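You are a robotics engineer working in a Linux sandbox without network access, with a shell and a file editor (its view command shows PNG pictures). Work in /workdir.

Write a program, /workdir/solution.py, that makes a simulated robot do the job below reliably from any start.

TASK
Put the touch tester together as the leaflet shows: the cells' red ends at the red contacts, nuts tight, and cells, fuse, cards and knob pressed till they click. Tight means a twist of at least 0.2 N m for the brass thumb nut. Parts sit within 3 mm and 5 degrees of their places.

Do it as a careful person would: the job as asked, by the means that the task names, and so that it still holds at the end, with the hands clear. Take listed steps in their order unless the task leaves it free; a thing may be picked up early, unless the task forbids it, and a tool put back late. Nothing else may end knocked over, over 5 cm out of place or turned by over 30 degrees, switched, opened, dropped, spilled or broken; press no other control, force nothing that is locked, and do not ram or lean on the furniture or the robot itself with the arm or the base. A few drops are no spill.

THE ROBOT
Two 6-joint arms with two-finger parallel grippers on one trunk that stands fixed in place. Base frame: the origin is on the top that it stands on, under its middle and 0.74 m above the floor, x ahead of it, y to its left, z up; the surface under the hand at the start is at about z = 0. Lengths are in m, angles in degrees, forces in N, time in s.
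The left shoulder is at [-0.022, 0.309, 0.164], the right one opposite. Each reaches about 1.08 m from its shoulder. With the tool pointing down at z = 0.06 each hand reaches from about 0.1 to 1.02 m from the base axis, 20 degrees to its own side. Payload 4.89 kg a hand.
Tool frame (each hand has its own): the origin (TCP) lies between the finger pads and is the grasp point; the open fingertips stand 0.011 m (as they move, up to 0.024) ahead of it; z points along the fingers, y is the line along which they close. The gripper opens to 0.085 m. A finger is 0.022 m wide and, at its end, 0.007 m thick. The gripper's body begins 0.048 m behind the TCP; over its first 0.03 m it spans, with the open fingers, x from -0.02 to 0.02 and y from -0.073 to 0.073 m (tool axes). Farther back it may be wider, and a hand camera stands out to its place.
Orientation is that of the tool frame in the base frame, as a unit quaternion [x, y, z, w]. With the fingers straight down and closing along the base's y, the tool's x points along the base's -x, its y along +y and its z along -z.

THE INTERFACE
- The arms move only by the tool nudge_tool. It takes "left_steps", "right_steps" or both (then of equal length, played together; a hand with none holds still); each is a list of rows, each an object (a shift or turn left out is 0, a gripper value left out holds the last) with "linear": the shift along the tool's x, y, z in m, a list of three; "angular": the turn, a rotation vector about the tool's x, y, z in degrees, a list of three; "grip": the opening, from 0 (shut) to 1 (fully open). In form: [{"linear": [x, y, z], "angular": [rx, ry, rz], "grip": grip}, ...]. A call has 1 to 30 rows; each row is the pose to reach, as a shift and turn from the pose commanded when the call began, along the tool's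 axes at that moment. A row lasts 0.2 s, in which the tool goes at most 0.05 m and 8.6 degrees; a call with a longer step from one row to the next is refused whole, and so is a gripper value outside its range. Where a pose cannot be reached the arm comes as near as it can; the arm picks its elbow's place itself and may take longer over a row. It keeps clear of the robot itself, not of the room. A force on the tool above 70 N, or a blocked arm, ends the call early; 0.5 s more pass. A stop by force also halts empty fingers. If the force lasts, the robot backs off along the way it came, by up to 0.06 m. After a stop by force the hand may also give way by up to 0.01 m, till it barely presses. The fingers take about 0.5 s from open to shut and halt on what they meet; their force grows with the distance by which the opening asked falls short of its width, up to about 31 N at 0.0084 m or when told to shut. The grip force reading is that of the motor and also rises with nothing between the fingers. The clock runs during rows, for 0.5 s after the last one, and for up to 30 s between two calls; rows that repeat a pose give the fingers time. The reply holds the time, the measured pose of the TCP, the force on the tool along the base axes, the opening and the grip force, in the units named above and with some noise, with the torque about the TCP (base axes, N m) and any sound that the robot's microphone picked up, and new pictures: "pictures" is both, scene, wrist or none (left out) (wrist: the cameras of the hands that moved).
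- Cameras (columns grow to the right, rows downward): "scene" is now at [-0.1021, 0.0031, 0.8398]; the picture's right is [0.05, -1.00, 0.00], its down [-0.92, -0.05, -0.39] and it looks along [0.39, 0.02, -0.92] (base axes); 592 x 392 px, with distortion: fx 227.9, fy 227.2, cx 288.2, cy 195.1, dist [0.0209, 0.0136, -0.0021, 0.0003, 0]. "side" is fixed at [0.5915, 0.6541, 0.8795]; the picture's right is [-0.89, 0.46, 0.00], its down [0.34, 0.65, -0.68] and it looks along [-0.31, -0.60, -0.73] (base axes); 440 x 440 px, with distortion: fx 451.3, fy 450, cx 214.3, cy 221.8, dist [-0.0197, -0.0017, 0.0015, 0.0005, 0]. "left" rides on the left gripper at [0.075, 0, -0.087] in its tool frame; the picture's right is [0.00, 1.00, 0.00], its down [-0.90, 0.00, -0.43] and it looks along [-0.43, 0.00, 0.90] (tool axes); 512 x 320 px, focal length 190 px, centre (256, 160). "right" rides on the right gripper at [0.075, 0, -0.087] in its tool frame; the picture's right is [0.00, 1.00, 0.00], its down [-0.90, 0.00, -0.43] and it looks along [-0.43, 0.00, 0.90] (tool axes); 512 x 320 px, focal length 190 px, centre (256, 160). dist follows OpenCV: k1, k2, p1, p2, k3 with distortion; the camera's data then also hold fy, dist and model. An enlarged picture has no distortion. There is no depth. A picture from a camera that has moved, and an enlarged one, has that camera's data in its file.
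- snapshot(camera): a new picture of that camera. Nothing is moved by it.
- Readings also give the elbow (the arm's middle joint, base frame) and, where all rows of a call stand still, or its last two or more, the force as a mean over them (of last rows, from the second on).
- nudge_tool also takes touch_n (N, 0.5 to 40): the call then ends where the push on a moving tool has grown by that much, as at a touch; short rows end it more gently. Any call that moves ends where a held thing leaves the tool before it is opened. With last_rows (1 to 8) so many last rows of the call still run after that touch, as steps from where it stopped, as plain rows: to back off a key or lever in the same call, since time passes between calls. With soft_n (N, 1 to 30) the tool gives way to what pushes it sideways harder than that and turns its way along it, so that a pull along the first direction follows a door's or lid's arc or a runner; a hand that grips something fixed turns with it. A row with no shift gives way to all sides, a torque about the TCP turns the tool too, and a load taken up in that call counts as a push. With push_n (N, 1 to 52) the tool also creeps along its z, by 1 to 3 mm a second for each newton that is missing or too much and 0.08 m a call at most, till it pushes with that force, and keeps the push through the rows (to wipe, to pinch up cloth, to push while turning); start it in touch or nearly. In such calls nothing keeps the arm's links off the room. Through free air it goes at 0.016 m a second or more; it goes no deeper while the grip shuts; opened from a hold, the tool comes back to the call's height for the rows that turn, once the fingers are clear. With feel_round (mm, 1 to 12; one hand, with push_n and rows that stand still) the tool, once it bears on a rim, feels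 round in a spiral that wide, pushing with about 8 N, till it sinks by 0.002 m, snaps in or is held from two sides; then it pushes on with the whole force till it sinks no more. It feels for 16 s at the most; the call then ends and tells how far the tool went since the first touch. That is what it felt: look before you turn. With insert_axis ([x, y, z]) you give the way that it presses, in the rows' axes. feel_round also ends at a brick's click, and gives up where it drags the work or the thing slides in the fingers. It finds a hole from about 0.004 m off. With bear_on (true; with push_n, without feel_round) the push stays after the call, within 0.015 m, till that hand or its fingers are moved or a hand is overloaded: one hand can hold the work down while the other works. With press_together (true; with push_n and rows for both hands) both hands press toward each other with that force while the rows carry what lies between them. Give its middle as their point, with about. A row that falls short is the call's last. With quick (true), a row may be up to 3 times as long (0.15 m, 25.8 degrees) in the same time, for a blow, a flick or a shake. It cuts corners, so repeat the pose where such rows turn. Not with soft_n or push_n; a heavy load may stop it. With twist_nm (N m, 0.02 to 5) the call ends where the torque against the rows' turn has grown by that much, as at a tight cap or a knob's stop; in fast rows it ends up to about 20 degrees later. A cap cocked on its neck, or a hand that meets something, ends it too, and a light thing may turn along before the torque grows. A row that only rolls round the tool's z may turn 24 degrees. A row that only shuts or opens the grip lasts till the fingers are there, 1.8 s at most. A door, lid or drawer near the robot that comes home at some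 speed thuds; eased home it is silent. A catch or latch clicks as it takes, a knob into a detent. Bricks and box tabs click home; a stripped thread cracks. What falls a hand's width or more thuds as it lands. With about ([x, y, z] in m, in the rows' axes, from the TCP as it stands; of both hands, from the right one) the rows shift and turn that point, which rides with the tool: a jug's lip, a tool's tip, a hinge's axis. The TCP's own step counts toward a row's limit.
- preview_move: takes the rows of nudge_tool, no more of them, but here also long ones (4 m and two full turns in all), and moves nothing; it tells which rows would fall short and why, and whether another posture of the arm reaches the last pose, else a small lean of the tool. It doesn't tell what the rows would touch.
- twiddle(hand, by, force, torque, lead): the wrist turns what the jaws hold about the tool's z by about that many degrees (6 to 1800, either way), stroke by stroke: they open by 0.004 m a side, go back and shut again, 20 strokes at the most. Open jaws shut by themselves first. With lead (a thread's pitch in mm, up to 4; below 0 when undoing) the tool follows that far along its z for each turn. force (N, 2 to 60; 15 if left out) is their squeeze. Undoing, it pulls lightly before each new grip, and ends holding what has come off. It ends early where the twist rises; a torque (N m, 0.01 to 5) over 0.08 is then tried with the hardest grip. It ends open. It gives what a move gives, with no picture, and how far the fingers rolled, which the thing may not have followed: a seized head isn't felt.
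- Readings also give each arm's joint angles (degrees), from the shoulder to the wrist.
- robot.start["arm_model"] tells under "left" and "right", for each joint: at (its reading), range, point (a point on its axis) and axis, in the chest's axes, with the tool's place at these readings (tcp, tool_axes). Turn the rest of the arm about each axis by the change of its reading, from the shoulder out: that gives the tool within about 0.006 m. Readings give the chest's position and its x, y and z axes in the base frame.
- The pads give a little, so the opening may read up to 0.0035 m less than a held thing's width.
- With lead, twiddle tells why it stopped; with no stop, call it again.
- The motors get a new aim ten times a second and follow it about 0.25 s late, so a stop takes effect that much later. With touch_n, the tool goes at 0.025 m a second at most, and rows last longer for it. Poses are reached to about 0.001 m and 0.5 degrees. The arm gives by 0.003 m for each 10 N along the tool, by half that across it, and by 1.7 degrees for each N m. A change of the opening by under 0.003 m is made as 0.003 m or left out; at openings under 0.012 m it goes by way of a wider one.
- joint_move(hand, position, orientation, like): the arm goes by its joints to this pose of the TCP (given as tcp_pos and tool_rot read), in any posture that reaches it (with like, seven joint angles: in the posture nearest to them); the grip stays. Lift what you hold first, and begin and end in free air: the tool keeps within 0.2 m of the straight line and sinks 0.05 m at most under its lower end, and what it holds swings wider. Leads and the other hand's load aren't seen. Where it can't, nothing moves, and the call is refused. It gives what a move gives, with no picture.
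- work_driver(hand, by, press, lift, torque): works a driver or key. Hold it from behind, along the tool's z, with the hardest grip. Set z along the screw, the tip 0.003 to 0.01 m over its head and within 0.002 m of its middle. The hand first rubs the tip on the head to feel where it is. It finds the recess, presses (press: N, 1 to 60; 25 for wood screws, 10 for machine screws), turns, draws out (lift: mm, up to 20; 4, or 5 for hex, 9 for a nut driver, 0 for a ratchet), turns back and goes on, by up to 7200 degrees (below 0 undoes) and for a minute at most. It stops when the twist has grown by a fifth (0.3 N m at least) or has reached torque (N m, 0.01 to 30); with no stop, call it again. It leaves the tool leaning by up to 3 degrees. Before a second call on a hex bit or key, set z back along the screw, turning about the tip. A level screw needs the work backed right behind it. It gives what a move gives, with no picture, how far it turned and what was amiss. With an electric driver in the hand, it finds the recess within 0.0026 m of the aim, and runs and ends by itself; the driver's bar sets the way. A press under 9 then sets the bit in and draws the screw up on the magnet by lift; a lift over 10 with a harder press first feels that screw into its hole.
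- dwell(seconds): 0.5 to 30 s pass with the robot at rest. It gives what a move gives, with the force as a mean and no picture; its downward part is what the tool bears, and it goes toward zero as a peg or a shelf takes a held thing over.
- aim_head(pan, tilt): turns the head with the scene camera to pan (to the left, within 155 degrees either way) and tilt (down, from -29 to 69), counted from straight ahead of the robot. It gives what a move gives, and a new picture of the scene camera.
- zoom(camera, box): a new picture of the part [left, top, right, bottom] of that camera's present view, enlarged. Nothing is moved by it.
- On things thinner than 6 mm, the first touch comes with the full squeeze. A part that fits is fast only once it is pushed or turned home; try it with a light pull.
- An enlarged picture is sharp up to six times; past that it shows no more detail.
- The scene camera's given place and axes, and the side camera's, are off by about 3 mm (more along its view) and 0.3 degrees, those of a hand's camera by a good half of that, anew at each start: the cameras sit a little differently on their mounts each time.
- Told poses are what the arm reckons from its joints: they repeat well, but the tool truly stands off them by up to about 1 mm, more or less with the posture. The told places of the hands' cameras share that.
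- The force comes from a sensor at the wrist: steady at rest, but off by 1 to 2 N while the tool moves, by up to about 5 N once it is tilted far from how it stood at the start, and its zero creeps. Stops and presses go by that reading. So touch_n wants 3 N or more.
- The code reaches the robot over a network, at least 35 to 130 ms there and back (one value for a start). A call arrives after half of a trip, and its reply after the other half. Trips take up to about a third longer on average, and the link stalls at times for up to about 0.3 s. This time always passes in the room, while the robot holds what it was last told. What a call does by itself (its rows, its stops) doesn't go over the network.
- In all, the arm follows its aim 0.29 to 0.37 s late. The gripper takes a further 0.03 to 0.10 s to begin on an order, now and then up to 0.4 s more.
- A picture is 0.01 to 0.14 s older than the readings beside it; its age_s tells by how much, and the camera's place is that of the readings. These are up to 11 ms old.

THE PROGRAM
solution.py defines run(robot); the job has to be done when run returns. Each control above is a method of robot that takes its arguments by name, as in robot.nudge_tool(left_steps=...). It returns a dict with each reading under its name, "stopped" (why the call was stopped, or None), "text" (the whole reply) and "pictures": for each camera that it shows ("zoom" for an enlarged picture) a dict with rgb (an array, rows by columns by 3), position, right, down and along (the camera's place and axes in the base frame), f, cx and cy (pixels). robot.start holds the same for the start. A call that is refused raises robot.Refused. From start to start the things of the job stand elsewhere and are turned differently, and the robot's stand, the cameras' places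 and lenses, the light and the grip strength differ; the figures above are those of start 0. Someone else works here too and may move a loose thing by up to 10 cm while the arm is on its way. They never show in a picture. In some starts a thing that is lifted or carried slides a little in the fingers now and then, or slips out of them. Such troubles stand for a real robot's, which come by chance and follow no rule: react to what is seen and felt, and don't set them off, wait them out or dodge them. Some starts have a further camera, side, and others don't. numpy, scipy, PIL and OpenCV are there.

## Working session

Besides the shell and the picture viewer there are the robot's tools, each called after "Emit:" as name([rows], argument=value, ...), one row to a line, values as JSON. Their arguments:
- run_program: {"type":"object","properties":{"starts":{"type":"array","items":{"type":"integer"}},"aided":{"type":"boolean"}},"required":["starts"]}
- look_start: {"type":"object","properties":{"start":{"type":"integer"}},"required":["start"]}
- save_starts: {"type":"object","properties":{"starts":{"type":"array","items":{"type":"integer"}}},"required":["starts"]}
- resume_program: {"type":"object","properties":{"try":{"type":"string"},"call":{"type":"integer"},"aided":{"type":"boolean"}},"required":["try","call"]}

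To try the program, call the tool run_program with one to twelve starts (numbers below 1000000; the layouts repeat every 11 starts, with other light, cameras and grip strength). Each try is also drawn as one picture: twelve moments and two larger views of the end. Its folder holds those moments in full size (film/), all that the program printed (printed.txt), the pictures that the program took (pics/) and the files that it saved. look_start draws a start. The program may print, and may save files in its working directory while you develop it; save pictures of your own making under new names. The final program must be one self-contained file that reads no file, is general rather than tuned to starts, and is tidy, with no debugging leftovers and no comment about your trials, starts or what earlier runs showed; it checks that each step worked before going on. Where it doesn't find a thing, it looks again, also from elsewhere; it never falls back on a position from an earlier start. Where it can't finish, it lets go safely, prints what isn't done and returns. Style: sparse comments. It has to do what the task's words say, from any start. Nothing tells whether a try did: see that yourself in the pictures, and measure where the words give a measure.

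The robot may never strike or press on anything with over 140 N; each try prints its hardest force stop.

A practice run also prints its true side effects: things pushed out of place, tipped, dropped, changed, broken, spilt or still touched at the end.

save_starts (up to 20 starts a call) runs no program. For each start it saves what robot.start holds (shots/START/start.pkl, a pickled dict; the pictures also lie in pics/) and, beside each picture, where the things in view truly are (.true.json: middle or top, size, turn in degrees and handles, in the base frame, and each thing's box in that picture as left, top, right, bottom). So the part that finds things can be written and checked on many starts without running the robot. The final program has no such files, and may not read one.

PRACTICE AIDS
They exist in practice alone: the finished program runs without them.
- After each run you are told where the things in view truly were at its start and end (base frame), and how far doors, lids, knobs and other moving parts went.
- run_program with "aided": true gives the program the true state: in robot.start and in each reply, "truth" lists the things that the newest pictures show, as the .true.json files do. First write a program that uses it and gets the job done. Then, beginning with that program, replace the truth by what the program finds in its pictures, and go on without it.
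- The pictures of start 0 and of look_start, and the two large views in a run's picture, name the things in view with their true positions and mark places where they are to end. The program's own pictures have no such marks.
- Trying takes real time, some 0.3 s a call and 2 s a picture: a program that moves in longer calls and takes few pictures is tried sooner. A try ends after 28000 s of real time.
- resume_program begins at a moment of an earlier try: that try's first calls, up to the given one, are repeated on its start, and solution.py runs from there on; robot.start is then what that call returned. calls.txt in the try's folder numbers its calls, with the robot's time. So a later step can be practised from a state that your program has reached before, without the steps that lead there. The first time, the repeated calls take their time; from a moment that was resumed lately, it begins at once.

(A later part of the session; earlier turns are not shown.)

```bash
cd /workdir && cat src/c_arms.py
```

```text
# ---------------------------------------------------------------- kinematics and clearance

UPPER, FORE, WRIST, TOOL, OFFSET = 0.425, 0.392, 0.1, 0.242, 0.134
LOWEST = np.array([-165, -90, 12, -60, 22, -168])
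HIGHEST = np.array([165, 105, 157.5, 265, 158, 168])
CAMERA = at(75, 0, -87.8, np.array([[0, -0.9027, -0.4303], [1, 0, 0], [0, -0.4303, 0.9027]]))
COLLAR = 0.1
STAND = np.array([[0, 0, 0, 0, 0, 0.06, 0.048], [0.035, 0, 0.095, -0.08, 0, 0.095, 0.028],
                  [0, 0, 0.1, -0.15, 0, 0.8, 0.022]])


def ball_gaps(centres, radii, capsules):
    """Least gap between spheres (n, k, 3) and capsules (n or 1, m, 7), for each n."""
    a, run = capsules[:, None, :, :3], capsules[:, None, :, 3:6] - capsules[:, None, :, :3]
    to = centres[:, :, None] - a
    t = np.clip((to * run).sum(-1) / np.maximum((run * run).sum(-1), 1e-9), 0, 1)
    return (np.linalg.norm(to - t[..., None] * run, axis=-1) - radii[:, None] - capsules[:, None, :, 6]).min((1, 2))


class Chain:
    """One arm with its elbow up; the left one is the mirror image of the right."""

    def __init__(self, base):
        self.flip = np.array([1.0, -np.sign(base[1]), 1.0])
        self.base = np.asarray(base, float)

    def links(self, q):
        """Capsules (n, 8, 7) from the foot to the flange, and tool poses (n, 4, 4)."""
        pan, lift, elbow, wrist, bend, roll = np.radians(np.atleast_2d(q)).T[:, :, None]
        out = np.cos(pan) * EX + np.sin(pan) * EY
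        side = np.cos(pan) * EY - np.sin(pan) * EX

        def along(a):
            return np.cos(a) * EZ + np.sin(a) * out

        hub = self.base * self.flip + 0 * out
        shoulder = hub + 0.138 * side
        joint = shoulder + UPPER * along(lift)
        first = joint - 0.131 * side + FORE * along(lift + elbow)
        second = first + 0.127 * side
        reach = along(lift + elbow - wrist + np.pi / 2)
        third = second + WRIST * reach
        z = np.cos(bend) * side + np.sin(bend) * along(lift + elbow - wrist + np.pi)
        x = -np.cos(roll) * reach - np.sin(roll) * np.cross(z, reach)
        T = np.tile(np.eye(4), (len(z), 1, 1))
        T[:, :3, :3] = np.stack([x, np.cross(z, x), z], -1) * self.flip[:, None] * self.flip
        T[:, :3, 3] = (third + TOOL * z) * self.flip
        bones = [(hub - 0.164 * EZ, hub - 0.13 * EZ, 0.075), (hub - 0.1 * EZ, hub + 0.02 * EZ, 0.06),
                 (shoulder - 0.1 * side, shoulder + 0.02 * side, 0.06), (shoulder, joint, 0.052),
                 (joint - 0.13 * side, joint + 0.01 * side, 0.057), (joint - 0.131 * side, first, 0.04),
                 (first - 0.02 * side, second, 0.042), (second - 0.01 * reach, third + 0.01 * reach, 0.042),
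                 (third - 0.02 * z, third + 0.09 * z, 0.042)]
        capsules = [np.column_stack([a * self.flip, b * self.flip, np.full(len(z), r)]) for a, b, r in bones]
        return np.stack(capsules, 1), T

    def solve(self, poses):
        """Joint angles (n, 6) for tool poses; NaN where there are none within the limits."""
        poses = np.asarray(poses).reshape(-1, 4, 4)
        x, z = poses[:, :3, 0] * self.flip, poses[:, :3, 2] * self.flip
        centre = (poses[:, :3, 3] - self.base) * self.flip - TOOL * z
        with np.errstate(invalid="ignore", divide="ignore"):
            pan = np.arctan2(centre[:, 1], centre[:, 0]) - np.arcsin(OFFSET / np.hypot(centre[:, 0], centre[:, 1]))
            out = np.cos(pan)[:, None] * EX + np.sin(pan)[:, None] * EY
            bend = np.arccos(np.clip((z * np.cross(EZ, out)).sum(1), -1, 1))
            pitch = np.arctan2((z * out).sum(1), z[:, 2]) - np.pi / 2
            reach = np.cos(pitch)[:, None] * EZ + np.sin(pitch)[:, None] * out
            rest = centre - WRIST * reach
            u, v = (rest * out).sum(1), rest[:, 2]
            elbow = np.arccos((u * u + v * v - UPPER ** 2 - FORE ** 2) / (2 * UPPER * FORE))
            lift = np.arctan2(u, v) - np.arctan2(FORE * np.sin(elbow), UPPER + FORE * np.cos(elbow))
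            roll = np.arctan2((x * np.cross(reach, z)).sum(1), -(x * reach).sum(1))
            q = np.degrees(np.column_stack([pan, lift, elbow, lift + elbow - pitch + np.pi / 2, bend, roll]))
            q[:, 3] = (q[:, 3] + 76) % 360 - 76
        return q


def within_limits(q, extra=0.0):
    return np.all((q >= LOWEST - extra) & (q <= HIGHEST + extra), axis=-1)


def arm_balls(capsules):
    """Spheres along the links beyond the shoulder."""
    counts = {3: 5, 4: 3, 5: 7, 6: 3, 7: 3, 8: 3}
    spots = [(k, t) for k, n in counts.items() for t in np.linspace(0, 1, n)]
    index, t = np.array([k for k, _ in spots]), np.array([t for _, t in spots])[None, :, None]
    return capsules[:, index, :3] * (1 - t) + capsules[:, index, 3:6] * t, capsules[0, index, 6]


def between(A, B, count):
    """Poses on the straight way from A to B, both included."""
    t = np.linspace(0, 1, count + 1)[:, None]
    poses = np.tile(np.eye(4), (count + 1, 1, 1))
    poses[:, :3, 3] = A[:3, 3] + (B[:3, 3] - A[:3, 3]) * t
    poses[:, :3, :3] = A[:3, :3] @ Rotation.from_rotvec(rotvec(A[:3, :3].T @ B[:3, :3]) * t, degrees=True).as_matrix()
    return poses


def straight(A, B, step=0.01, turn=3.0):
    distance, degrees = gap(A, B)
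    return between(A, B, max(1, math.ceil(max(distance / step, degrees / turn))))


def paced(poses, step, turn):
    """Thins out a dense path into rows."""
    rows, last = [], poses[0]
    for here, ahead in zip(poses[1:], poses[2:]):
        distance, degrees = gap(last, ahead)
        if distance > step or degrees > turn:
            rows.append(here)
            last = here
    return rows + [poses[-1]]


class Setback(Exception):
    """A move or a look did not work out; the step may be tried again."""


class Impasse(Exception):
    """The job cannot be finished."""


class Arm:
    """One arm with its gripper and camera."""

    def __init__(self, robot, name, room):
        self.robot, self.name, self.room = robot, name, room
        start = robot.start
        self.chain = Chain(np.add(start["arm_model"][name]["point"][0], start["chest position"]))
        room.feet.append(self.chain.base)
        self.other = None
        self.load = self.grasp = None
        self.mat = None
        self.sounds = ""
        self.correction = np.eye(4)
        self.note(start)
        self.aim = self.T.copy()
        self.home = pose(np.array([0.4, -0.52, 0.35]) * self.chain.flip, DOWN)
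        self.at_home = self.body(self.chain.solve(self.home), 85)
        self.mount = inv(self.T) @ View(start["pictures"][name]).told

    def note(self, reply):
        name = self.name
        self.T = pose(reply[name + "_tcp_pos"], Rotation.from_quat(reply[name + "_tool_rot"]).as_matrix())
        self.width = reply[name + "_gripper_width"] / MM
        self.force = np.array(reply.get(name + "_mean force", reply[name + "_ft_force"]))

    def call(self, tool, **arguments):
        reply = getattr(self.robot, tool)(**arguments)
        for arm in (self, self.other):
            arm.note(reply)
        self.sounds += " ".join(line for line in reply["text"].split("\n") if line.startswith("heard"))
        return reply

    def rows(self, poses, width=None):
        grip = {} if width is None else {"grip": float(np.clip(width / 85.0, 0, 1))}
        rows, last = [], np.zeros(3)
        for step in (inv(self.aim) @ T for T in poses):
            turn = rotvec(step[:3, :3])
            last = min(turn, turn - 360 * unit(turn + 1e-12), key=lambda v: np.linalg.norm(v - last))
            rows.append(dict(linear=step[:3, 3].tolist(), angular=last.tolist(), **grip))
        return rows

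    def play(self, poses, width=None, **options):
        """Runs through the poses; returns why it stopped early, if it did."""
        for k in range(0, len(poses), 30):
            part = poses[k:k + 30]
            reply = self.call("nudge_tool", **{self.name + "_steps": self.rows(part, width)}, **options)
            self.aim = part[-1].copy()
            distance, degrees = gap(self.aim, self.T)
            if reply["stopped"] or options.get("push_n") or distance > 0.015 or degrees > 3:
                self.aim = self.T.copy() if degrees > 1.5 else pose(self.T[:3, 3], self.aim[:3, :3])
                return reply["stopped"] or "fell short"
        return None

    def line(self, goal, step=0.02, hold=0, **options):
        return self.play(list(straight(self.aim, goal, step, 6.0)[1:]) + [goal] * hold, **options)

    def fingers(self, width):
        self.play([self.aim] * 4, width)

    def pause(self, seconds=0.5):
        self.call("dwell", seconds=seconds)

    def sink(self, goal, heights):
        """Comes down over a pose in stages and learns how far the arm stands off its aim; returns what to aim at."""
        aim = goal
        for height in heights:
            self.line(shifted(aim, EZ * height), 0.008, hold=1)
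            here = shifted(self.T, EZ * (goal[2, 3] - self.T[2, 3]))
            aim = blend([aim] + [goal @ inv(here) @ aim] * 3)
        return aim

    # ---- clearance and routes

    def balls(self, poses, width, load=None):
        centres, radii = gripper_balls(width)
        if load is not None:
            thing, held = load
            centres = np.vstack([centres, apply(held, thing.kind.hull)])
            radii = np.concatenate([radii, np.zeros(len(thing.kind.hull))])
        return np.einsum("nij,kj->nki", poses[:, :3, :3], centres) + poses[:, None, :3, 3], radii

    def body(self, q=None, width=None):
        """Capsules that stand for the whole arm."""
        capsules, T = self.chain.links(self.chain.solve(self.T) if q is None else q)
        centres, radii = self.balls(T, width or self.width, self.load)
        return np.vstack([capsules[0], np.column_stack([centres[0], centres[0], radii])])

    def own_gaps(self, q, width, load=None, partner=None, meeting=False):
        """Gaps to the robot's own body, beyond what its controller insists on."""
        capsules, T = self.chain.links(q)
        hand, limb = self.balls(T, width, load), arm_balls(capsules)
        partner = self.other.body() if partner is None else partner
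        return np.min([ball_gaps(*hand, capsules[:, :4]) - 0.016, ball_gaps(*hand, STAND[None]) - 0.004,
                       ball_gaps(*hand, capsules[:, 5:6]) - 0.01,
                       ball_gaps(limb[0][:, -6:], limb[1][-6:], capsules[:, :4]) - 0.02,
                       ball_gaps(*limb, STAND[None]) - 0.012, ball_gaps(*limb, partner[None]) - 0.025,
                       ball_gaps(*hand, partner[None, :9]) - 0.025,
                       ball_gaps(*hand, partner[None, 9:]) - (-1.0 if meeting else 0.008)], axis=0)

    def room_gaps(self, q, width, load=None, skip=(), pads=True):
        capsules, T = self.chain.links(q)
        hand, limb = self.balls(T, width, load), arm_balls(capsules)
        first = 0 if pads else 14
        centres = np.concatenate([hand[0][:, first:], limb[0][:, 8:]], axis=1)
        radii = np.concatenate([hand[1][first:], limb[1][8:] + 0.008])
        return (self.room.distance(centres.reshape(-1, 3), skip).reshape(len(T), -1) - radii).min(1)

    def free(self, poses, margin=0.012, load=None, width=None):
        """Which tool poses can be held with room to spare."""
        q = self.chain.solve(poses)
        good = within_limits(q)
        width = self.width if width is None else width
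        if good.any():
            good[good] = (self.own_gaps(q[good], width, load) > 0) & (self.room_gaps(q[good], width, load) > margin)
        return good

    def ways(self, start, goal):
        """Dense joint paths from one pose to another, the plainest first."""
        def by_line(A, B):
            return self.chain.solve(straight(A, B))

        def by_joints(A, B):
            a, b = self.chain.solve([A, B])
            span = np.abs(b - a) / (0.9, 0.9, 0.9, 1.5, 1.5, 2.5)
            return np.linspace(a, b, 2 + int(np.nan_to_num(span).max()))

        def outward(T, z):
            away = unit((T[:3, 3] - self.chain.base) * (1, 1, 0))
            near = max(0.0, 0.3 - (T[:3, 3] - self.chain.base) @ away)
            rise = max(0.0, z - T[2, 3])
            return shifted(T, EZ * rise + away * min(near, rise))

        for z in (0.0, 0.12, 0.17, 0.24, 0.34):
            A, B = outward(start, z), outward(goal, z)
            for method in (by_line, by_joints):
                yield np.vstack([by_line(start, A), method(A, B), by_line(B, goal)])
        rolls = self.chain.solve([start, goal])[:, 5]
        chance = np.random.default_rng(0)
        for k in range(120):
            A, B = outward(start, chance.uniform(0, 0.3)), outward(goal, chance.uniform(0, 0.3))
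            q = np.nan_to_num(self.chain.solve([A, B])).mean(0) + chance.normal(0, (12, 12, 12, 15, 15, 0))
            q[5] = chance.uniform(rolls.min(), rolls.max())
            via = self.chain.links(np.clip(q, LOWEST, HIGHEST))[1][0]
            yield np.vstack([by_line(start, A), by_joints(A, via), by_joints(via, B), by_line(B, goal)])

    def route(self, goal):
        for q in self.ways(self.aim, goal):
            if not within_limits(q, 1.5).all() or np.abs(np.diff(q, axis=0)).max() > 12:
                continue
            T = self.chain.links(q)[1]
            from_ends = [np.linalg.norm(T[:, :3, 3] - T[k, :3, 3], axis=1) for k in (0, -1)]

            def ample(gaps, margin):
                wanted = [np.minimum(margin, gaps[k] - 1.5 * MM + 0.1 * d) for k, d in zip((0, -1), from_ends)]
                return np.all(gaps >= np.minimum(*wanted))

            centres, radii = self.balls(T, self.width, self.load)
            abroad = np.min([np.linalg.norm(T[:, :2, 3] - T[k, :2, 3], axis=1) for k in (0, -1)], axis=0) > 0.05
            if np.all((centres[abroad, :, 2] - radii) > 0.07) and ample(self.room_gaps(q, self.width, self.load), 0.018) and \
                    ample(self.own_gaps(q, self.width, self.load), 0.003):
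                T[0], T[-1] = self.aim, goal
                yield T

    def allowed(self, path, further=()):
        """Asks the controller whether it can follow a path and then go on through some poses."""
        scale = 1.0
        while len(rows := paced(path, 0.05 * scale, 12 * scale) + list(further)) > 30:
            scale *= 1.3
        try:
            return "every row is in reach" in self.robot.preview_move(**{self.name + "_steps": self.rows(rows)})["text"]
        except self.robot.Refused:
            return False

    def go(self, goal, further=()):
        """Travels through free air; returns False, without moving, if there is no way."""
        for path in itertools.islice(self.route(goal), 2):
            if self.allowed(path, further):
                rows = paced(path, 0.03 if self.load else 0.045, 8.0)
                stopped = self.play(rows + [goal])
                if stopped:
                    raise Setback(f"the {self.name} arm was stopped on its way: {stopped}")
                self.trim()
                return True
        return False

    def trim(self):
        """Keeps the tracked aim from drifting away from the readings."""
        distance, degrees = gap(self.aim, self.T)
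        if distance > 1.5 * MM or degrees > 0.9:
            goal, self.aim = self.aim, self.T.copy()
            self.line(goal, hold=1)

    # ---- camera

    def picture(self, *boxes):
        """An enlarged picture of one part of the camera's view, or of four that make up the whole."""
        shots = [self.robot.zoom(camera=self.name, box=[float(b) for b in box])["pictures"]["zoom"] for box in boxes]
        tiles = [np.asarray(shot["rgb"]) for shot in shots]
        rgb = np.vstack([np.hstack(tiles[:2]), np.hstack(tiles[2:])]) if len(tiles) == 4 else tiles[0]
        view = View({**shots[0], "rgb": rgb}, self.correction)
        view.tool = view.told @ inv(self.mount)
        view.screens = [(gripper_shape(self.width), view.tool), *self.room.backdrop()]
        view.bars = np.vstack([STAND, self.body()[:7], self.other.body()[:9]])
        if self.mat is not None:
            paint(view, self.mat)
        return view

    def overview(self):
        return self.picture(*[(x, y, x + 256, y + 160) for y in (0, 160) for x in (0, 256)])

    def look(self, points, spare=1.3, most=6.0):
        """An enlarged picture of the part of the view that holds the points."""
        local = apply(inv(self.T @ self.mount @ self.correction), np.atleast_2d(points))
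        pixels = np.clip(local[:, :2] / np.maximum(local[:, 2:], 0.01) * 190.4 + (256, 160), 0, (512, 320))
        low, high = pixels.min(0), pixels.max(0)
        share = ((high - low) / (512, 320)).max() * spare
        if share > 0.75:
            return self.overview()
        half = np.array([256, 160]) * max(share, 1 / most)
        middle = np.clip((low + high) / 2, half, (512, 320) - half)
        return self.picture([*(middle - half), *(middle + half)])

    def viewpoints(self, point, distance, taken=(), near=None):
        """Tool poses with a clear sight of a point, apart from the eyes `taken`; the handiest first."""
        away = heading(point - self.chain.base)
        leans = [(0, 0), (15, 0), (30, 0), (45, 0), (25, 50), (25, -50), (20, 180)]
        poses, costs = [], []
        for (lean, swing), yaw, side in itertools.product(leans, range(0, 360, 30), (-0.3, 0, 0.3)):
            R = frame(rot(EZ * (away + swing)) @ rot(EY * lean) @ -EZ, rot(EZ * yaw) @ EX)
            poses.append(pose(point - R @ (CAMERA[:3, 3] + distance * unit((-0.27, side, 1))), R))
            costs.append(lean + (0 if taken or side else 10))
        poses = np.array(poses)
        eyes = (poses @ CAMERA)[:, :3, 3]
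        q = self.chain.solve(poses)
        travel = np.abs(q - self.chain.solve(self.T if near is None else near)) @ (0.3, 0.2, 0.2, 0.2, 0.2, 0.15)
        costs = costs + travel + [2 * max(0.0, angle(eye - point, EZ) - 25) for eye in eyes]
        good = self.free(poses, 0.02) & [all(angle(eye - point, old - point) > 28 for old in taken) for eye in eyes]
        for k in np.argsort(np.where(good, costs, 1e9))[:good.sum()]:
            bars = np.vstack([STAND, self.chain.links(q[k])[0][0, :6], self.other.body()])
            above = point + np.linspace(0.06, distance, 8)[:, None] * unit(eyes[k] - point)
            if sight_gaps(eyes[k], point[None], bars)[0] > 0.012 and self.room.distance(above).min() > 0.008:
                yield poses[k]

    def calibrate(self):
        """Finds how the camera really sits on its mount, from the look of the fingers."""
        sights = []
        for width in (85, 50, 14):
            self.fingers(width)
            self.pause()
            for side in ((-1, 1) if width > 20 else (0,)):
                spot = np.array([4, side * (self.width / 2 + 3), tip(self.width) - 14]) * MM
                view = self.look(apply(self.T, spot), most=3.6)
                view.screens = []
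                sights.append((view, finger_shape(self.width), inv(self.T) @ view.told))
        self.mount = blend([mount for _, _, mount in sights])
        for view, _, _ in sights:
            view.T = self.mount
        shapes = [shape for _, shape, _ in sights]
        views, T, score = [view for view, _, _ in sights], np.eye(4), 0.0
        for step, width in ((2.2, 12), (0.7, 5)):
            offsets = np.array([p for p in grid(*[(0, -step, step)] * 3) if not (p[0] and p[1])]) * (1, 1, 2) * MM
            fits = [fit(views, shapes, shifted(T, self.mount[:3, :3] @ offset), (4, 4, 4, 0.2, 0.2, 0.2), width)
                    for offset in offsets]
            T, score = max(fits + [(T, score)], key=lambda f: f[1])
        self.correction = inv(self.mount) @ inv(T) @ self.mount
        return score
```

```bash
cd /workdir && cat src/d_sight.py src/e_job.py
```

```text
# ---------------------------------------------------------------- finding things by colour

HUES = {MAT: (172, 202, 0.17, 0.43), RED: (335, 371, 0.4, 1.1), ORANGE: (11, 35, 0.4, 1.1), YELLOW: (35, 68, 0.33, 1.1),
        GREEN: (95, 160, 0.27, 1.1), BLUE: (210, 245, 0.46, 1.1), PURPLE: (250, 305, 0.3, 1.1)}
MAT_RGB = np.array([75.0, 101.0, 105.0])


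def mat_colour(views):
    """How a camera shows the mat, which sets its white balance."""
    pixels = np.vstack([view.rgb[::4, ::4].reshape(-1, 3) for view in views]).astype(np.float32)
    h, s, v = cv2.cvtColor(pixels[None], cv2.COLOR_RGB2HSV)[0].T
    teal = (h > 150) & (h < 210) & (s > 0.14) & (s < 0.45) & (v > 0.6 * np.median(v))
    return np.median(pixels[teal], axis=0) if teal.sum() > 500 else MAT_RGB


def paint(view, mat):
    """Sorts the pixels into colour classes."""
    rgb = cv2.GaussianBlur((view.rgb * MAT_RGB / mat).astype(np.float32), (0, 0), 0.8)
    h, s, v = cv2.split(cv2.cvtColor(rgb, cv2.COLOR_RGB2HSV))
    labels = np.full(h.shape, GREY, np.uint16)
    for colour, (h0, h1, s0, s1) in HUES.items():
        labels[((h - h0) % 360 < h1 - h0) & (s > s0) & (s < s1) & (v > 26)] = colour
    share = (labels == MAT).astype(np.float32)
    lit, cover = (cv2.GaussianBlur(cv2.resize(a, (64, 40), interpolation=cv2.INTER_AREA), (0, 0), 4)
                  for a in (share * v, share))
    light = cv2.resize((lit + 0.002 * MAT_RGB[2]) / (cover + 0.002), tuple(view.size))
    labels[(s < 0.17) & (v > 1.13 * light)] = WHITE
    view.labels = labels
    blank(view)


def blank(view):
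    """Takes the pixels that show the robot or a screen out of the colour classes."""
    pixels = np.stack(np.meshgrid(np.arange(4, view.size[0], 8), np.arange(4, view.size[1], 8)), -1)
    hidden = view.blocked(view.on_level(pixels.reshape(-1, 2), 0.01)).reshape(pixels.shape[:2])
    view.labels[cv2.resize(hidden.astype(np.uint8), tuple(view.size), interpolation=cv2.INTER_NEAREST) > 0] = 0


def labels_at(view, points):
    pixels = view.project(points)
    x, y = np.moveaxis(np.clip(pixels, 0, view.size - 1).astype(int), -1, 0)
    return view.labels[y, x] * view.inside(pixels)


def steepness(view, point):
    return max(0.0, unit(view.eye - point)[2])


def agreement(views, kind, poses):
    """How well the colours in the pictures agree with a kind of thing at each of the poses."""
    points = np.einsum("nij,kj->nki", poses[:, :3, :3], kind.probes) + poses[:, None, :3, 3]
    hits, seen = np.full(points.shape[:2], 0.01), np.full(points.shape[:2], 0.025)
    for view in views:
        labels, weight = labels_at(view, points), steepness(view, points.mean((0, 1))) ** 4
        hits += weight * (labels & kind.colours > 0)
        seen += weight * (labels > 0)
    return (hits / seen) @ kind.weights


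def shows(views, kind, T):
    return all(agreement([view], kind, T[None])[0] > 0.5 for view in views)


def at_rest(kind, T):
    """Takes out of a pose the turns that a round thing does not show, and the noise if it lies flat on the mat."""
    middle, R = apply(T, kind.shape.middle), T[:3, :3]
    if kind.name == "cell":
        side = unit(np.cross(EZ, R[:, 0]))
        R = np.column_stack([R[:, 0], side, np.cross(R[:, 0], side)])
    k = np.argmax(np.abs(R[2]))
    level = rot(np.degrees(np.cross(R[:, k] * np.sign(R[2, k]), EZ))) @ R
    height = -((kind.shape.points - kind.shape.middle) @ level[2]).min()
    on_mat = abs(middle[2] - height) < 2.2 * MM
    if math.acos(min(1, abs(R[2, k]))) < (0.2 if kind.name in ("nut", "knob") else on_mat * 1.8 * MM / kind.reach):
        R, middle[2] = level, height if on_mat else middle[2]
    return pose(middle - R @ kind.shape.middle, R)


def facing(views, point, reach, most=6):
    """The pictures that show the surroundings of a point best."""
    spots = point + np.vstack([ring(0, 0, r * reach, 0, 6) for r in (0.1, 0.5, 0.9)])
    worth = [np.mean(labels_at(view, spots) > 0) * steepness(view, point) ** 3 for view in views]
    return [views[k] for k in np.argsort(worth)[::-1][:most] if worth[k] > 0.12 * max(worth) > 0]


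def sites(views, kind, known):
    """Places where one of the kind's telling patches shows that is not part of a known thing,
    each with its sights: (eye, ray, possible middles)."""
    found = []
    for view, (colours, middles, area) in itertools.product(views, kind.patches):
        _, patch, stats, centres = cv2.connectedComponentsWithStats((view.labels & colours > 0).astype(np.uint8))
        for thing in known:
            own = thing.kind.colours
            pixels = view.project(apply(thing.T, thing.kind.probes[(own & colours > 0) & (own & (own - 1) == 0)]))
            x, y = pixels[view.inside(pixels, 1)].astype(int).T
            stats[patch[y, x], 4] = 0
        stats, pixels = stats[1:], centres[1:] + 0.5
        points = view.on_level(pixels, apply(kind.rests[0], middles[0])[2])
        areas = stats[:, 4] * ((points - view.eye) @ view.T[:3, 2] / view.f / MM) ** 2
        whole = view.inside(stats[:, :2], 1) & view.inside(stats[:, :2] + stats[:, 2:4], 1)
        for k in np.flatnonzero((areas > area[0]) & (areas < area[1]) & (stats[:, 4] > 5)):
            worth = steepness(view, points[k]) - 0.3 * (not whole[k])
            found.append((worth, points[k], (view.eye, view.rays(pixels[k]), middles)))
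    groups = []
    for worth, point, sight in sorted(found, key=lambda f: -f[0]):
        group = next((g for p, g in groups if np.linalg.norm(p - point) < 0.014), None)
        if group is not None:
            group.append(sight)
        elif worth > 0.35:
            groups.append((point, [sight]))
    return groups


def guesses(kind, rest, sights):
    """Poses, for one way of lying, that put a telling patch where it is seen."""
    turned = np.array([flat((0, 0, 0), yaw) @ rest for yaw in kind.yaws])
    poses = []
    for eye, ray, middles in sights:
        for middle, lift in itertools.product(middles, kind.lifts):
            point = eye + ray * (apply(rest, middle)[2] + lift - eye[2]) / ray[2]
            poses.append(turned.copy())
            poses[-1][:, :3, 3] = point - turned[:, :3, :3] @ middle
    return np.concatenate(poses)


def jiggle(views, kind, T, spread):
    """Tries small shifts and turns for a better agreement of colours."""
    chance = np.random.default_rng(0)
    middle = apply(T, kind.shape.middle)
    for scale in (1.0, 0.5):
        steps = chance.normal(0, scale * spread, (120, 3)) * (1, 1, 1 / max(kind.reach, 0.02))
        steps[0] = 0
        poses = np.array([flat(middle + (x, y, 0), math.degrees(a)) @ shifted(T, -middle) for x, y, a in steps])
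        marks = agreement(views, kind, poses)
        best = poses[marks >= marks.max() - 0.012]
        T = blend(best) if gap(best[0], best[-1])[1] < 15 else best[0]
    return T


def silhouette(view, colours):
    """The picture reduced to its filled patches of some colours."""
    patches = cv2.findContours((view.labels & colours > 0).astype(np.uint8), cv2.RETR_EXTERNAL, cv2.CHAIN_APPROX_NONE)[0]
    filled = cv2.drawContours(np.zeros(view.rgb.shape, np.uint8), patches, -1, (5, 5, 5), -1)
    plain = copy.copy(view)
    plain.tone = cv2.GaussianBlur(filled.astype(np.float32), (0, 0), 1.0)
    return plain


def refine(views, kind, T, slack, doubt, axes=None, shape=None):
    """Fits a pose that may be off by `doubt`, both directly and by way of the thing's silhouette."""
    if not views:
        return T, 0.0
    pixel = np.mean([np.linalg.norm(view.eye - apply(T, kind.shape.middle)) / view.f for view in views])
    shape = shape or (kind.standing if T[2, 2] > 0.9 else kind.shape)
    fits = [fit(views, shape, T, slack, np.clip(doubt / pixel, 2.5, 10), axes)]
    if kind.core:
        colours, core = kind.core
        rough = fit([silhouette(view, colours) for view in views], core, T, slack, max(2 * doubt / pixel, 3), axes)[0]
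        fits += [fit(views, shape, rough @ flat(EZ * 0, a), slack, np.clip(0.6 * MM / pixel, 2, 5), axes) for a in kind.phases]
    return max(fits, key=lambda f: f[1])


def locate(views, kind, known, allowed, count=3):
    """Sightings (mark, pose) of a kind of thing at places that `allowed` accepts, the best first."""
    options = []
    for point, sights in sites(views, kind, known):
        shown = facing(views, point, 1.5 * kind.reach, 4) if allowed(point) else []
        best = []
        for rest in kind.rests if shown else ():
            poses = guesses(kind, rest, sights[:2])
            marks = agreement(shown, kind, poses)
            for _ in range(kind.tries):
                k = np.argmax(marks)
                best.append((marks[k], poses[k]))
                marks[np.einsum("nij,ij->n", poses[:, :3, :3], poses[k, :3, :3]) > 2.6] = 0
        if best and max(mark for mark, _ in best) > 0.55:
            options.append((max(mark for mark, _ in best), best, shown))
    sightings = []
    for top, best, shown in sorted(options, key=lambda o: -o[0])[:count]:
        fits = []
        for _, T in sorted((b for b in best if b[0] > top - 0.2), key=lambda b: -b[0]):
            T = jiggle(shown, kind, T, 1.0 * MM + 0.03 * kind.reach)
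            near = facing(shown, apply(T, kind.shape.middle), kind.reach, 3)
            T, score = refine(near, kind, T, kind.slack, 1.5 * MM + 0.02 * kind.reach)
            fits.append((score * agreement(shown, kind, T[None])[0] ** 2, T))
        sightings.append(max(fits, key=lambda f: f[0]))
    distinct = []
    for mark, T in sorted(sightings, key=lambda s: -s[0]):
        middle = apply(T, kind.shape.middle)
        if all(np.linalg.norm(middle - apply(U, kind.shape.middle)) > 0.014 for _, U in distinct):
            distinct.append((mark, T))
    return distinct


# ---------------------------------------------------------------- the room

class Thing:
    def __init__(self, kind, T):
        self.kind, self.T = kind, T
        self.seat, self.clicked, self.doubts = None, False, 0

    def bounds(self, spare):
        return self.middle + np.vstack([np.eye(3), -np.eye(3)]) * (0.75 * self.kind.reach + spare)

    @property
    def middle(self):
        return apply(self.T, self.kind.shape.middle)

    def distance(self, points):
        gaps = np.linalg.norm(points - self.middle, axis=1) - self.kind.reach
        near = gaps < 0.08
        if near.any():
            gaps[near] = np.maximum(gaps[near], self.kind.shape.distance(apply(inv(self.T), points[near])))
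        return gaps


class Room:
    """The bench as far as it is known: walls, cartons, leaflet, parts, and the low rests that are not mat."""
    CELL, CORNER, COUNT = 0.003, np.array([-0.15, -0.9]), (300, 600)
    RESTS, TABLE = "rests", "table"

    def __init__(self):
        self.things, self.feet = [], []
        self.wall, self.cartons, self.leaflet = -0.69, 0.47, None
        self.mat, self.covered = np.zeros((2, *self.COUNT), bool)
        self.bare = np.zeros(self.COUNT, np.float32)
        self.spots = np.pad(np.stack(np.indices(self.COUNT), -1) * self.CELL + self.CORNER, ((0, 0), (0, 0), (0, 1)))

    def read(self, chart, points):
        cells = np.rint((np.asarray(points)[..., :2] - self.CORNER) / self.CELL).astype(int)
        return chart[tuple(np.moveaxis(np.clip(cells, 0, np.array(self.COUNT) - 1), -1, 0))]

    def distance(self, points, skip=()):
        x, y, z = points.T
        gaps = [y - self.wall, self.cartons + 0.2 - x, np.maximum(self.cartons - 0.008 - x, z - 0.108)]
        gaps += [np.maximum(np.hypot(x - a, y - b) - COLLAR, np.abs(z - 0.057) - 0.022) for a, b, _ in self.feet]
        if self.TABLE not in skip:
            gaps.append(z)
        if self.leaflet is None:
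            gaps.append(np.maximum(0.38 - x, z - 0.27))
        else:
            gaps.append(LEAFLET.distance(apply(inv(self.leaflet), points)) - 0.002)
        if self.RESTS not in skip:
            gaps.append(self.from_rests(points))
        low, high = points.min(0) - 0.05, points.max(0) + 0.05
        near = [t for t in self.things if np.all(np.abs(t.middle - np.clip(t.middle, low, high)) < t.kind.reach)]
        return np.min(gaps + [thing.distance(points) for thing in near if thing not in skip], axis=0)

    def from_rests(self, points):
        return np.maximum(self.read(self.bare, points), points[:, 2] - 0.017)

    def chart(self, views):
        """Notes where the pictures show the mat."""
        for view in views:
            steep = view.eye[2] > 0.5 * np.linalg.norm(self.spots - view.eye, axis=-1)
            seen = np.zeros(self.COUNT, np.uint8)
            seen[steep] = labels_at(view, self.spots[steep]) == MAT
            self.mat |= cv2.morphologyEx(seen, cv2.MORPH_OPEN, np.ones((2, 2))) > 0
        self.bare = self.measure(self.mat | self.covered)

    def under(self, thing):
        corners = (apply(thing.T, thing.kind.shape.points)[:, :2] - self.CORNER) / self.CELL
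        under = np.zeros(self.COUNT, np.uint8)
        cv2.fillConvexPoly(under, cv2.convexHull(np.rint(corners[:, ::-1]).astype(np.int32)), 1)
        return cv2.dilate(under, np.ones((5, 5))) > 0

    def clear(self, thing):
        """What hid the mat under a loose thing was the thing itself, and its rest if it lies high."""
        self.covered |= self.under(thing)
        if apply(thing.T, thing.kind.hull)[:, 2].min() < 2.5 * MM and thing.T[2, 2] > 0.998:
            self.mat |= self.under(thing)
        self.bare = self.measure(self.mat | self.covered)

    def measure(self, free):
        """Signed distances from what is not free, specks aside."""
        solid = cv2.morphologyEx((~free).astype(np.uint8), cv2.MORPH_OPEN, np.ones((5, 5)))
        inside, outside = (cv2.distanceTransform(a, cv2.DIST_L2, 5) for a in (solid, 1 - solid))
        return (outside - inside) * self.CELL

    def vacant(self, thing):
        """A chart of how much room there is to lay a thing down."""
        free = self.mat.copy()
        for other in self.things:
            if other is not thing:
                free &= ~self.under(other)
        return self.measure(free)

    def outline(self):
        """Finds the side wall, the leaflet and the row of cartons from the edges of the mat."""
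        xs, ys = self.spots[:, 0, 0], self.spots[0, :, 1]
        share = self.mat[(xs > 0.15) & (xs < 0.45)].mean(0)
        self.wall = min(-0.69, ys[np.argmax(share > 0.45)] - 0.21)
        along = np.linspace(-200, 200, 11)
        inner = np.vstack([grid(along, (-90, -70, -30), [0]), grid((-204, 204), (-85, -70, -55), [0])]) * MM
        outer = np.vstack([grid(along, [-103], [0]), grid((-217, 217), (-95, -85, -75), [0])]) * MM
        middles = grid(np.arange(0.45, 0.68, 0.005), np.arange(-0.35, 0.35, 0.005), [0])
        best = 0.0
        for yaw in np.arange(-120, -60, 1.5):
            hidden, shown = (self.read(self.mat, middles[:, None] + apply(flat((0, 0, 0), yaw), points)).mean(1)
                             for points in (inner, outer))
            marks = shown * (1 - hidden)
            if marks.max() > max(best, 0.55):
                best, self.leaflet = marks.max(), flat(middles[marks >= marks.max() - 0.01].mean(0), yaw)
        if self.leaflet is not None:
            beside = (np.abs(ys - self.leaflet[1, 3]) > 0.25) & (share > 0.45)
            share = self.mat[:, beside].mean(1)
            self.cartons = xs[np.argmax((xs > 0.44) & (share < 0.72))] - 0.003

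    def backdrop(self):
        """Screens for the printed things at the back, whose pictures must not be taken for parts."""
        if self.leaflet is None:
            return []
        return [(CARTONS, pose(EX * self.cartons)), (LEAFLET_SCREEN, self.leaflet)]

    def open(self, point):
        """Whether a loose part could lie at a point."""
        printed = self.leaflet is not None and LEAFLET.distance(apply(inv(self.leaflet), [point * (1, 1, 0)]))[0] < 0.013
        return point[0] < self.cartons and self.read(self.bare, point) > -0.11 and not printed


# ---------------------------------------------------------------- keeping track of the parts

NUMBERS = {"cell": 2, "nut": 2}
SURVEY = ((65, 0.37), (28, 0.37), (-12, 0.35), (-52, 0.32))
SEARCH = ((92, 0.33), (72, 0.45), (46, 0.33), (8, 0.3), (-32, 0.3), (-75, 0.28))


class Bench:
    """Both arms and what they have seen."""

    def __init__(self, robot):
        self.room = Room()
        self.arms = [Arm(robot, name, self.room) for name in ("left", "right")]
        self.arms[0].other, self.arms[1].other = self.arms[::-1]
        self.refuted, self.last_seen = [], {}

    def park(self, arm):
        return gap(arm.aim, arm.home)[0] < 0.01 or arm.go(arm.home)

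    def use(self, arm):
        """Gets the other arm out of the way."""
        self.park(arm.other)
        return arm

    def prepare(self):
        for arm in self.arms:
            arm.line(shifted(arm.aim, EZ * max(0.01, 0.36 - arm.aim[2, 3])), 0.04)
        for arm in sorted(self.arms, key=lambda a: abs(a.T[1, 3])):
            self.park(arm)
        for arm in self.arms:
            arm.calibrate()
            arm.fingers(85)

    def sweep(self, arm, stops, height=0.33):
        """Overviews from stops (bearing, radius) round the arm's foot."""
        views = []
        for bearing, radius in stops:
            out, side = (rot(EZ * (bearing + a)) @ EX * arm.chain.flip for a in (0, 90 if bearing < 0 else -90))
            spot = pose(arm.chain.base * (1, 1, 0) + out * radius + EZ * height, frame(-EZ, side))
            if self.use(arm).free(spot[None], 0.02)[0] and arm.go(spot):
                views.append(arm.overview())
        if arm.mat is None and views:
            arm.mat = mat_colour(views)
            for view in views:
                paint(view, arm.mat)
        return views

    def survey(self):
        left, right = self.arms
        views = self.sweep(left, SURVEY[::-1]) + self.sweep(right, SURVEY[:3])
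        self.room.chart(views)
        self.room.outline()
        views += self.sweep(right, SURVEY[3:])
        self.room.chart(views[-1:])
        for view in views:
            view.screens += self.room.backdrop()
            blank(view)
        for kind in KINDS.values():
            for mark, T in locate(views, kind, self.room.things, self.room.open, 4)[:NUMBERS.get(kind.name, 1)]:
                if mark > 0.15:
                    self.room.things.append(Thing(kind, at_rest(kind, T)))
                    self.room.clear(self.room.things[-1])
        return views

    def close_views(self, arm, point, distance, shoot, near=None):
        """Two pictures of a place from different sides."""
        views = []
        self.use(arm)
        for _ in range(2):
            spots = arm.viewpoints(point, distance, [view.eye for view in views], near)
            if any(arm.go(spot) for spot in itertools.islice(spots, 4)):
                views.append(shoot())
        return views

    def inspect(self, thing, arm, near=None):
        """Finds a thing's pose from close by; False if it is not where it was."""
        kind = thing.kind
        views = self.close_views(arm, thing.middle, 0.15 + 0.8 * kind.reach, lambda: arm.look(thing.bounds(0.014), 1.1), near)
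        found = locate(views, kind, self.others(thing), lambda p: math.dist(p[:2], thing.middle[:2]) < kind.reach + 0.02, 2)
        if not found or found[0][0] < 0.25 or not shows(views, kind, found[0][1]):
            return False
        thing.T = at_rest(kind, found[0][1])
        return True

    def others(self, thing):
        return [t for t in self.room.things if t is not thing]

    def nearer(self, point):
        """The arms with empty hands, the one nearer to a point first."""
        return sorted((arm for arm in self.arms if not arm.load), key=lambda arm: math.dist(arm.chain.base, point))

    def searches(self, near):
        """Sets of pictures that look ever farther for a thing last seen near a point."""
        for arm in self.nearer(near)[:1] if near is not None else ():
            yield self.close_views(arm, near * (1, 1, 0), 0.28, arm.overview)
        for stops, height in ((SURVEY, 0.33), (SEARCH, 0.27)):
            yield [view for arm in self.arms if not arm.load for view in self.sweep(arm, stops, height)]

    def search(self, kind, near, known):
        """Looks for a thing that is missing, and returns its rough pose."""
        def possible(point):
            return self.room.open(point) and sum(name == kind.name and math.dist(p[:2], point[:2]) < 0.015
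                                                 for name, p in self.refuted) < 2

        for views in self.searches(near):
            self.room.chart(views)
            for mark, T in locate(views, kind, known, possible, 4)[:1]:
                if mark > 0.15:
                    return at_rest(kind, T)
        raise Impasse(f"the {kind.name} cannot be found")

    def find(self, name):
        """A loose thing of a kind with its exact pose, and the arm that saw it."""
        kind, near = KINDS[name], self.last_seen.pop(name, None)
        for _ in range(5):
            loose = [t for t in self.room.things if t.kind is kind and t.seat is None]
            if not loose:
                loose = [Thing(kind, self.search(kind, near, self.room.things))]
                self.room.things += loose
                self.room.clear(loose[0])
            thing = min(loose, key=lambda t: t.doubts)
            for arm in self.nearer(thing.middle)[:1 + any(n == name for n, _ in self.refuted)]:
                if self.inspect(thing, arm):
                    return thing, arm
            self.room.things.remove(thing)
            self.refuted.append((name, near := thing.middle))
        raise Setback(f"the {name} cannot be made out")
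```

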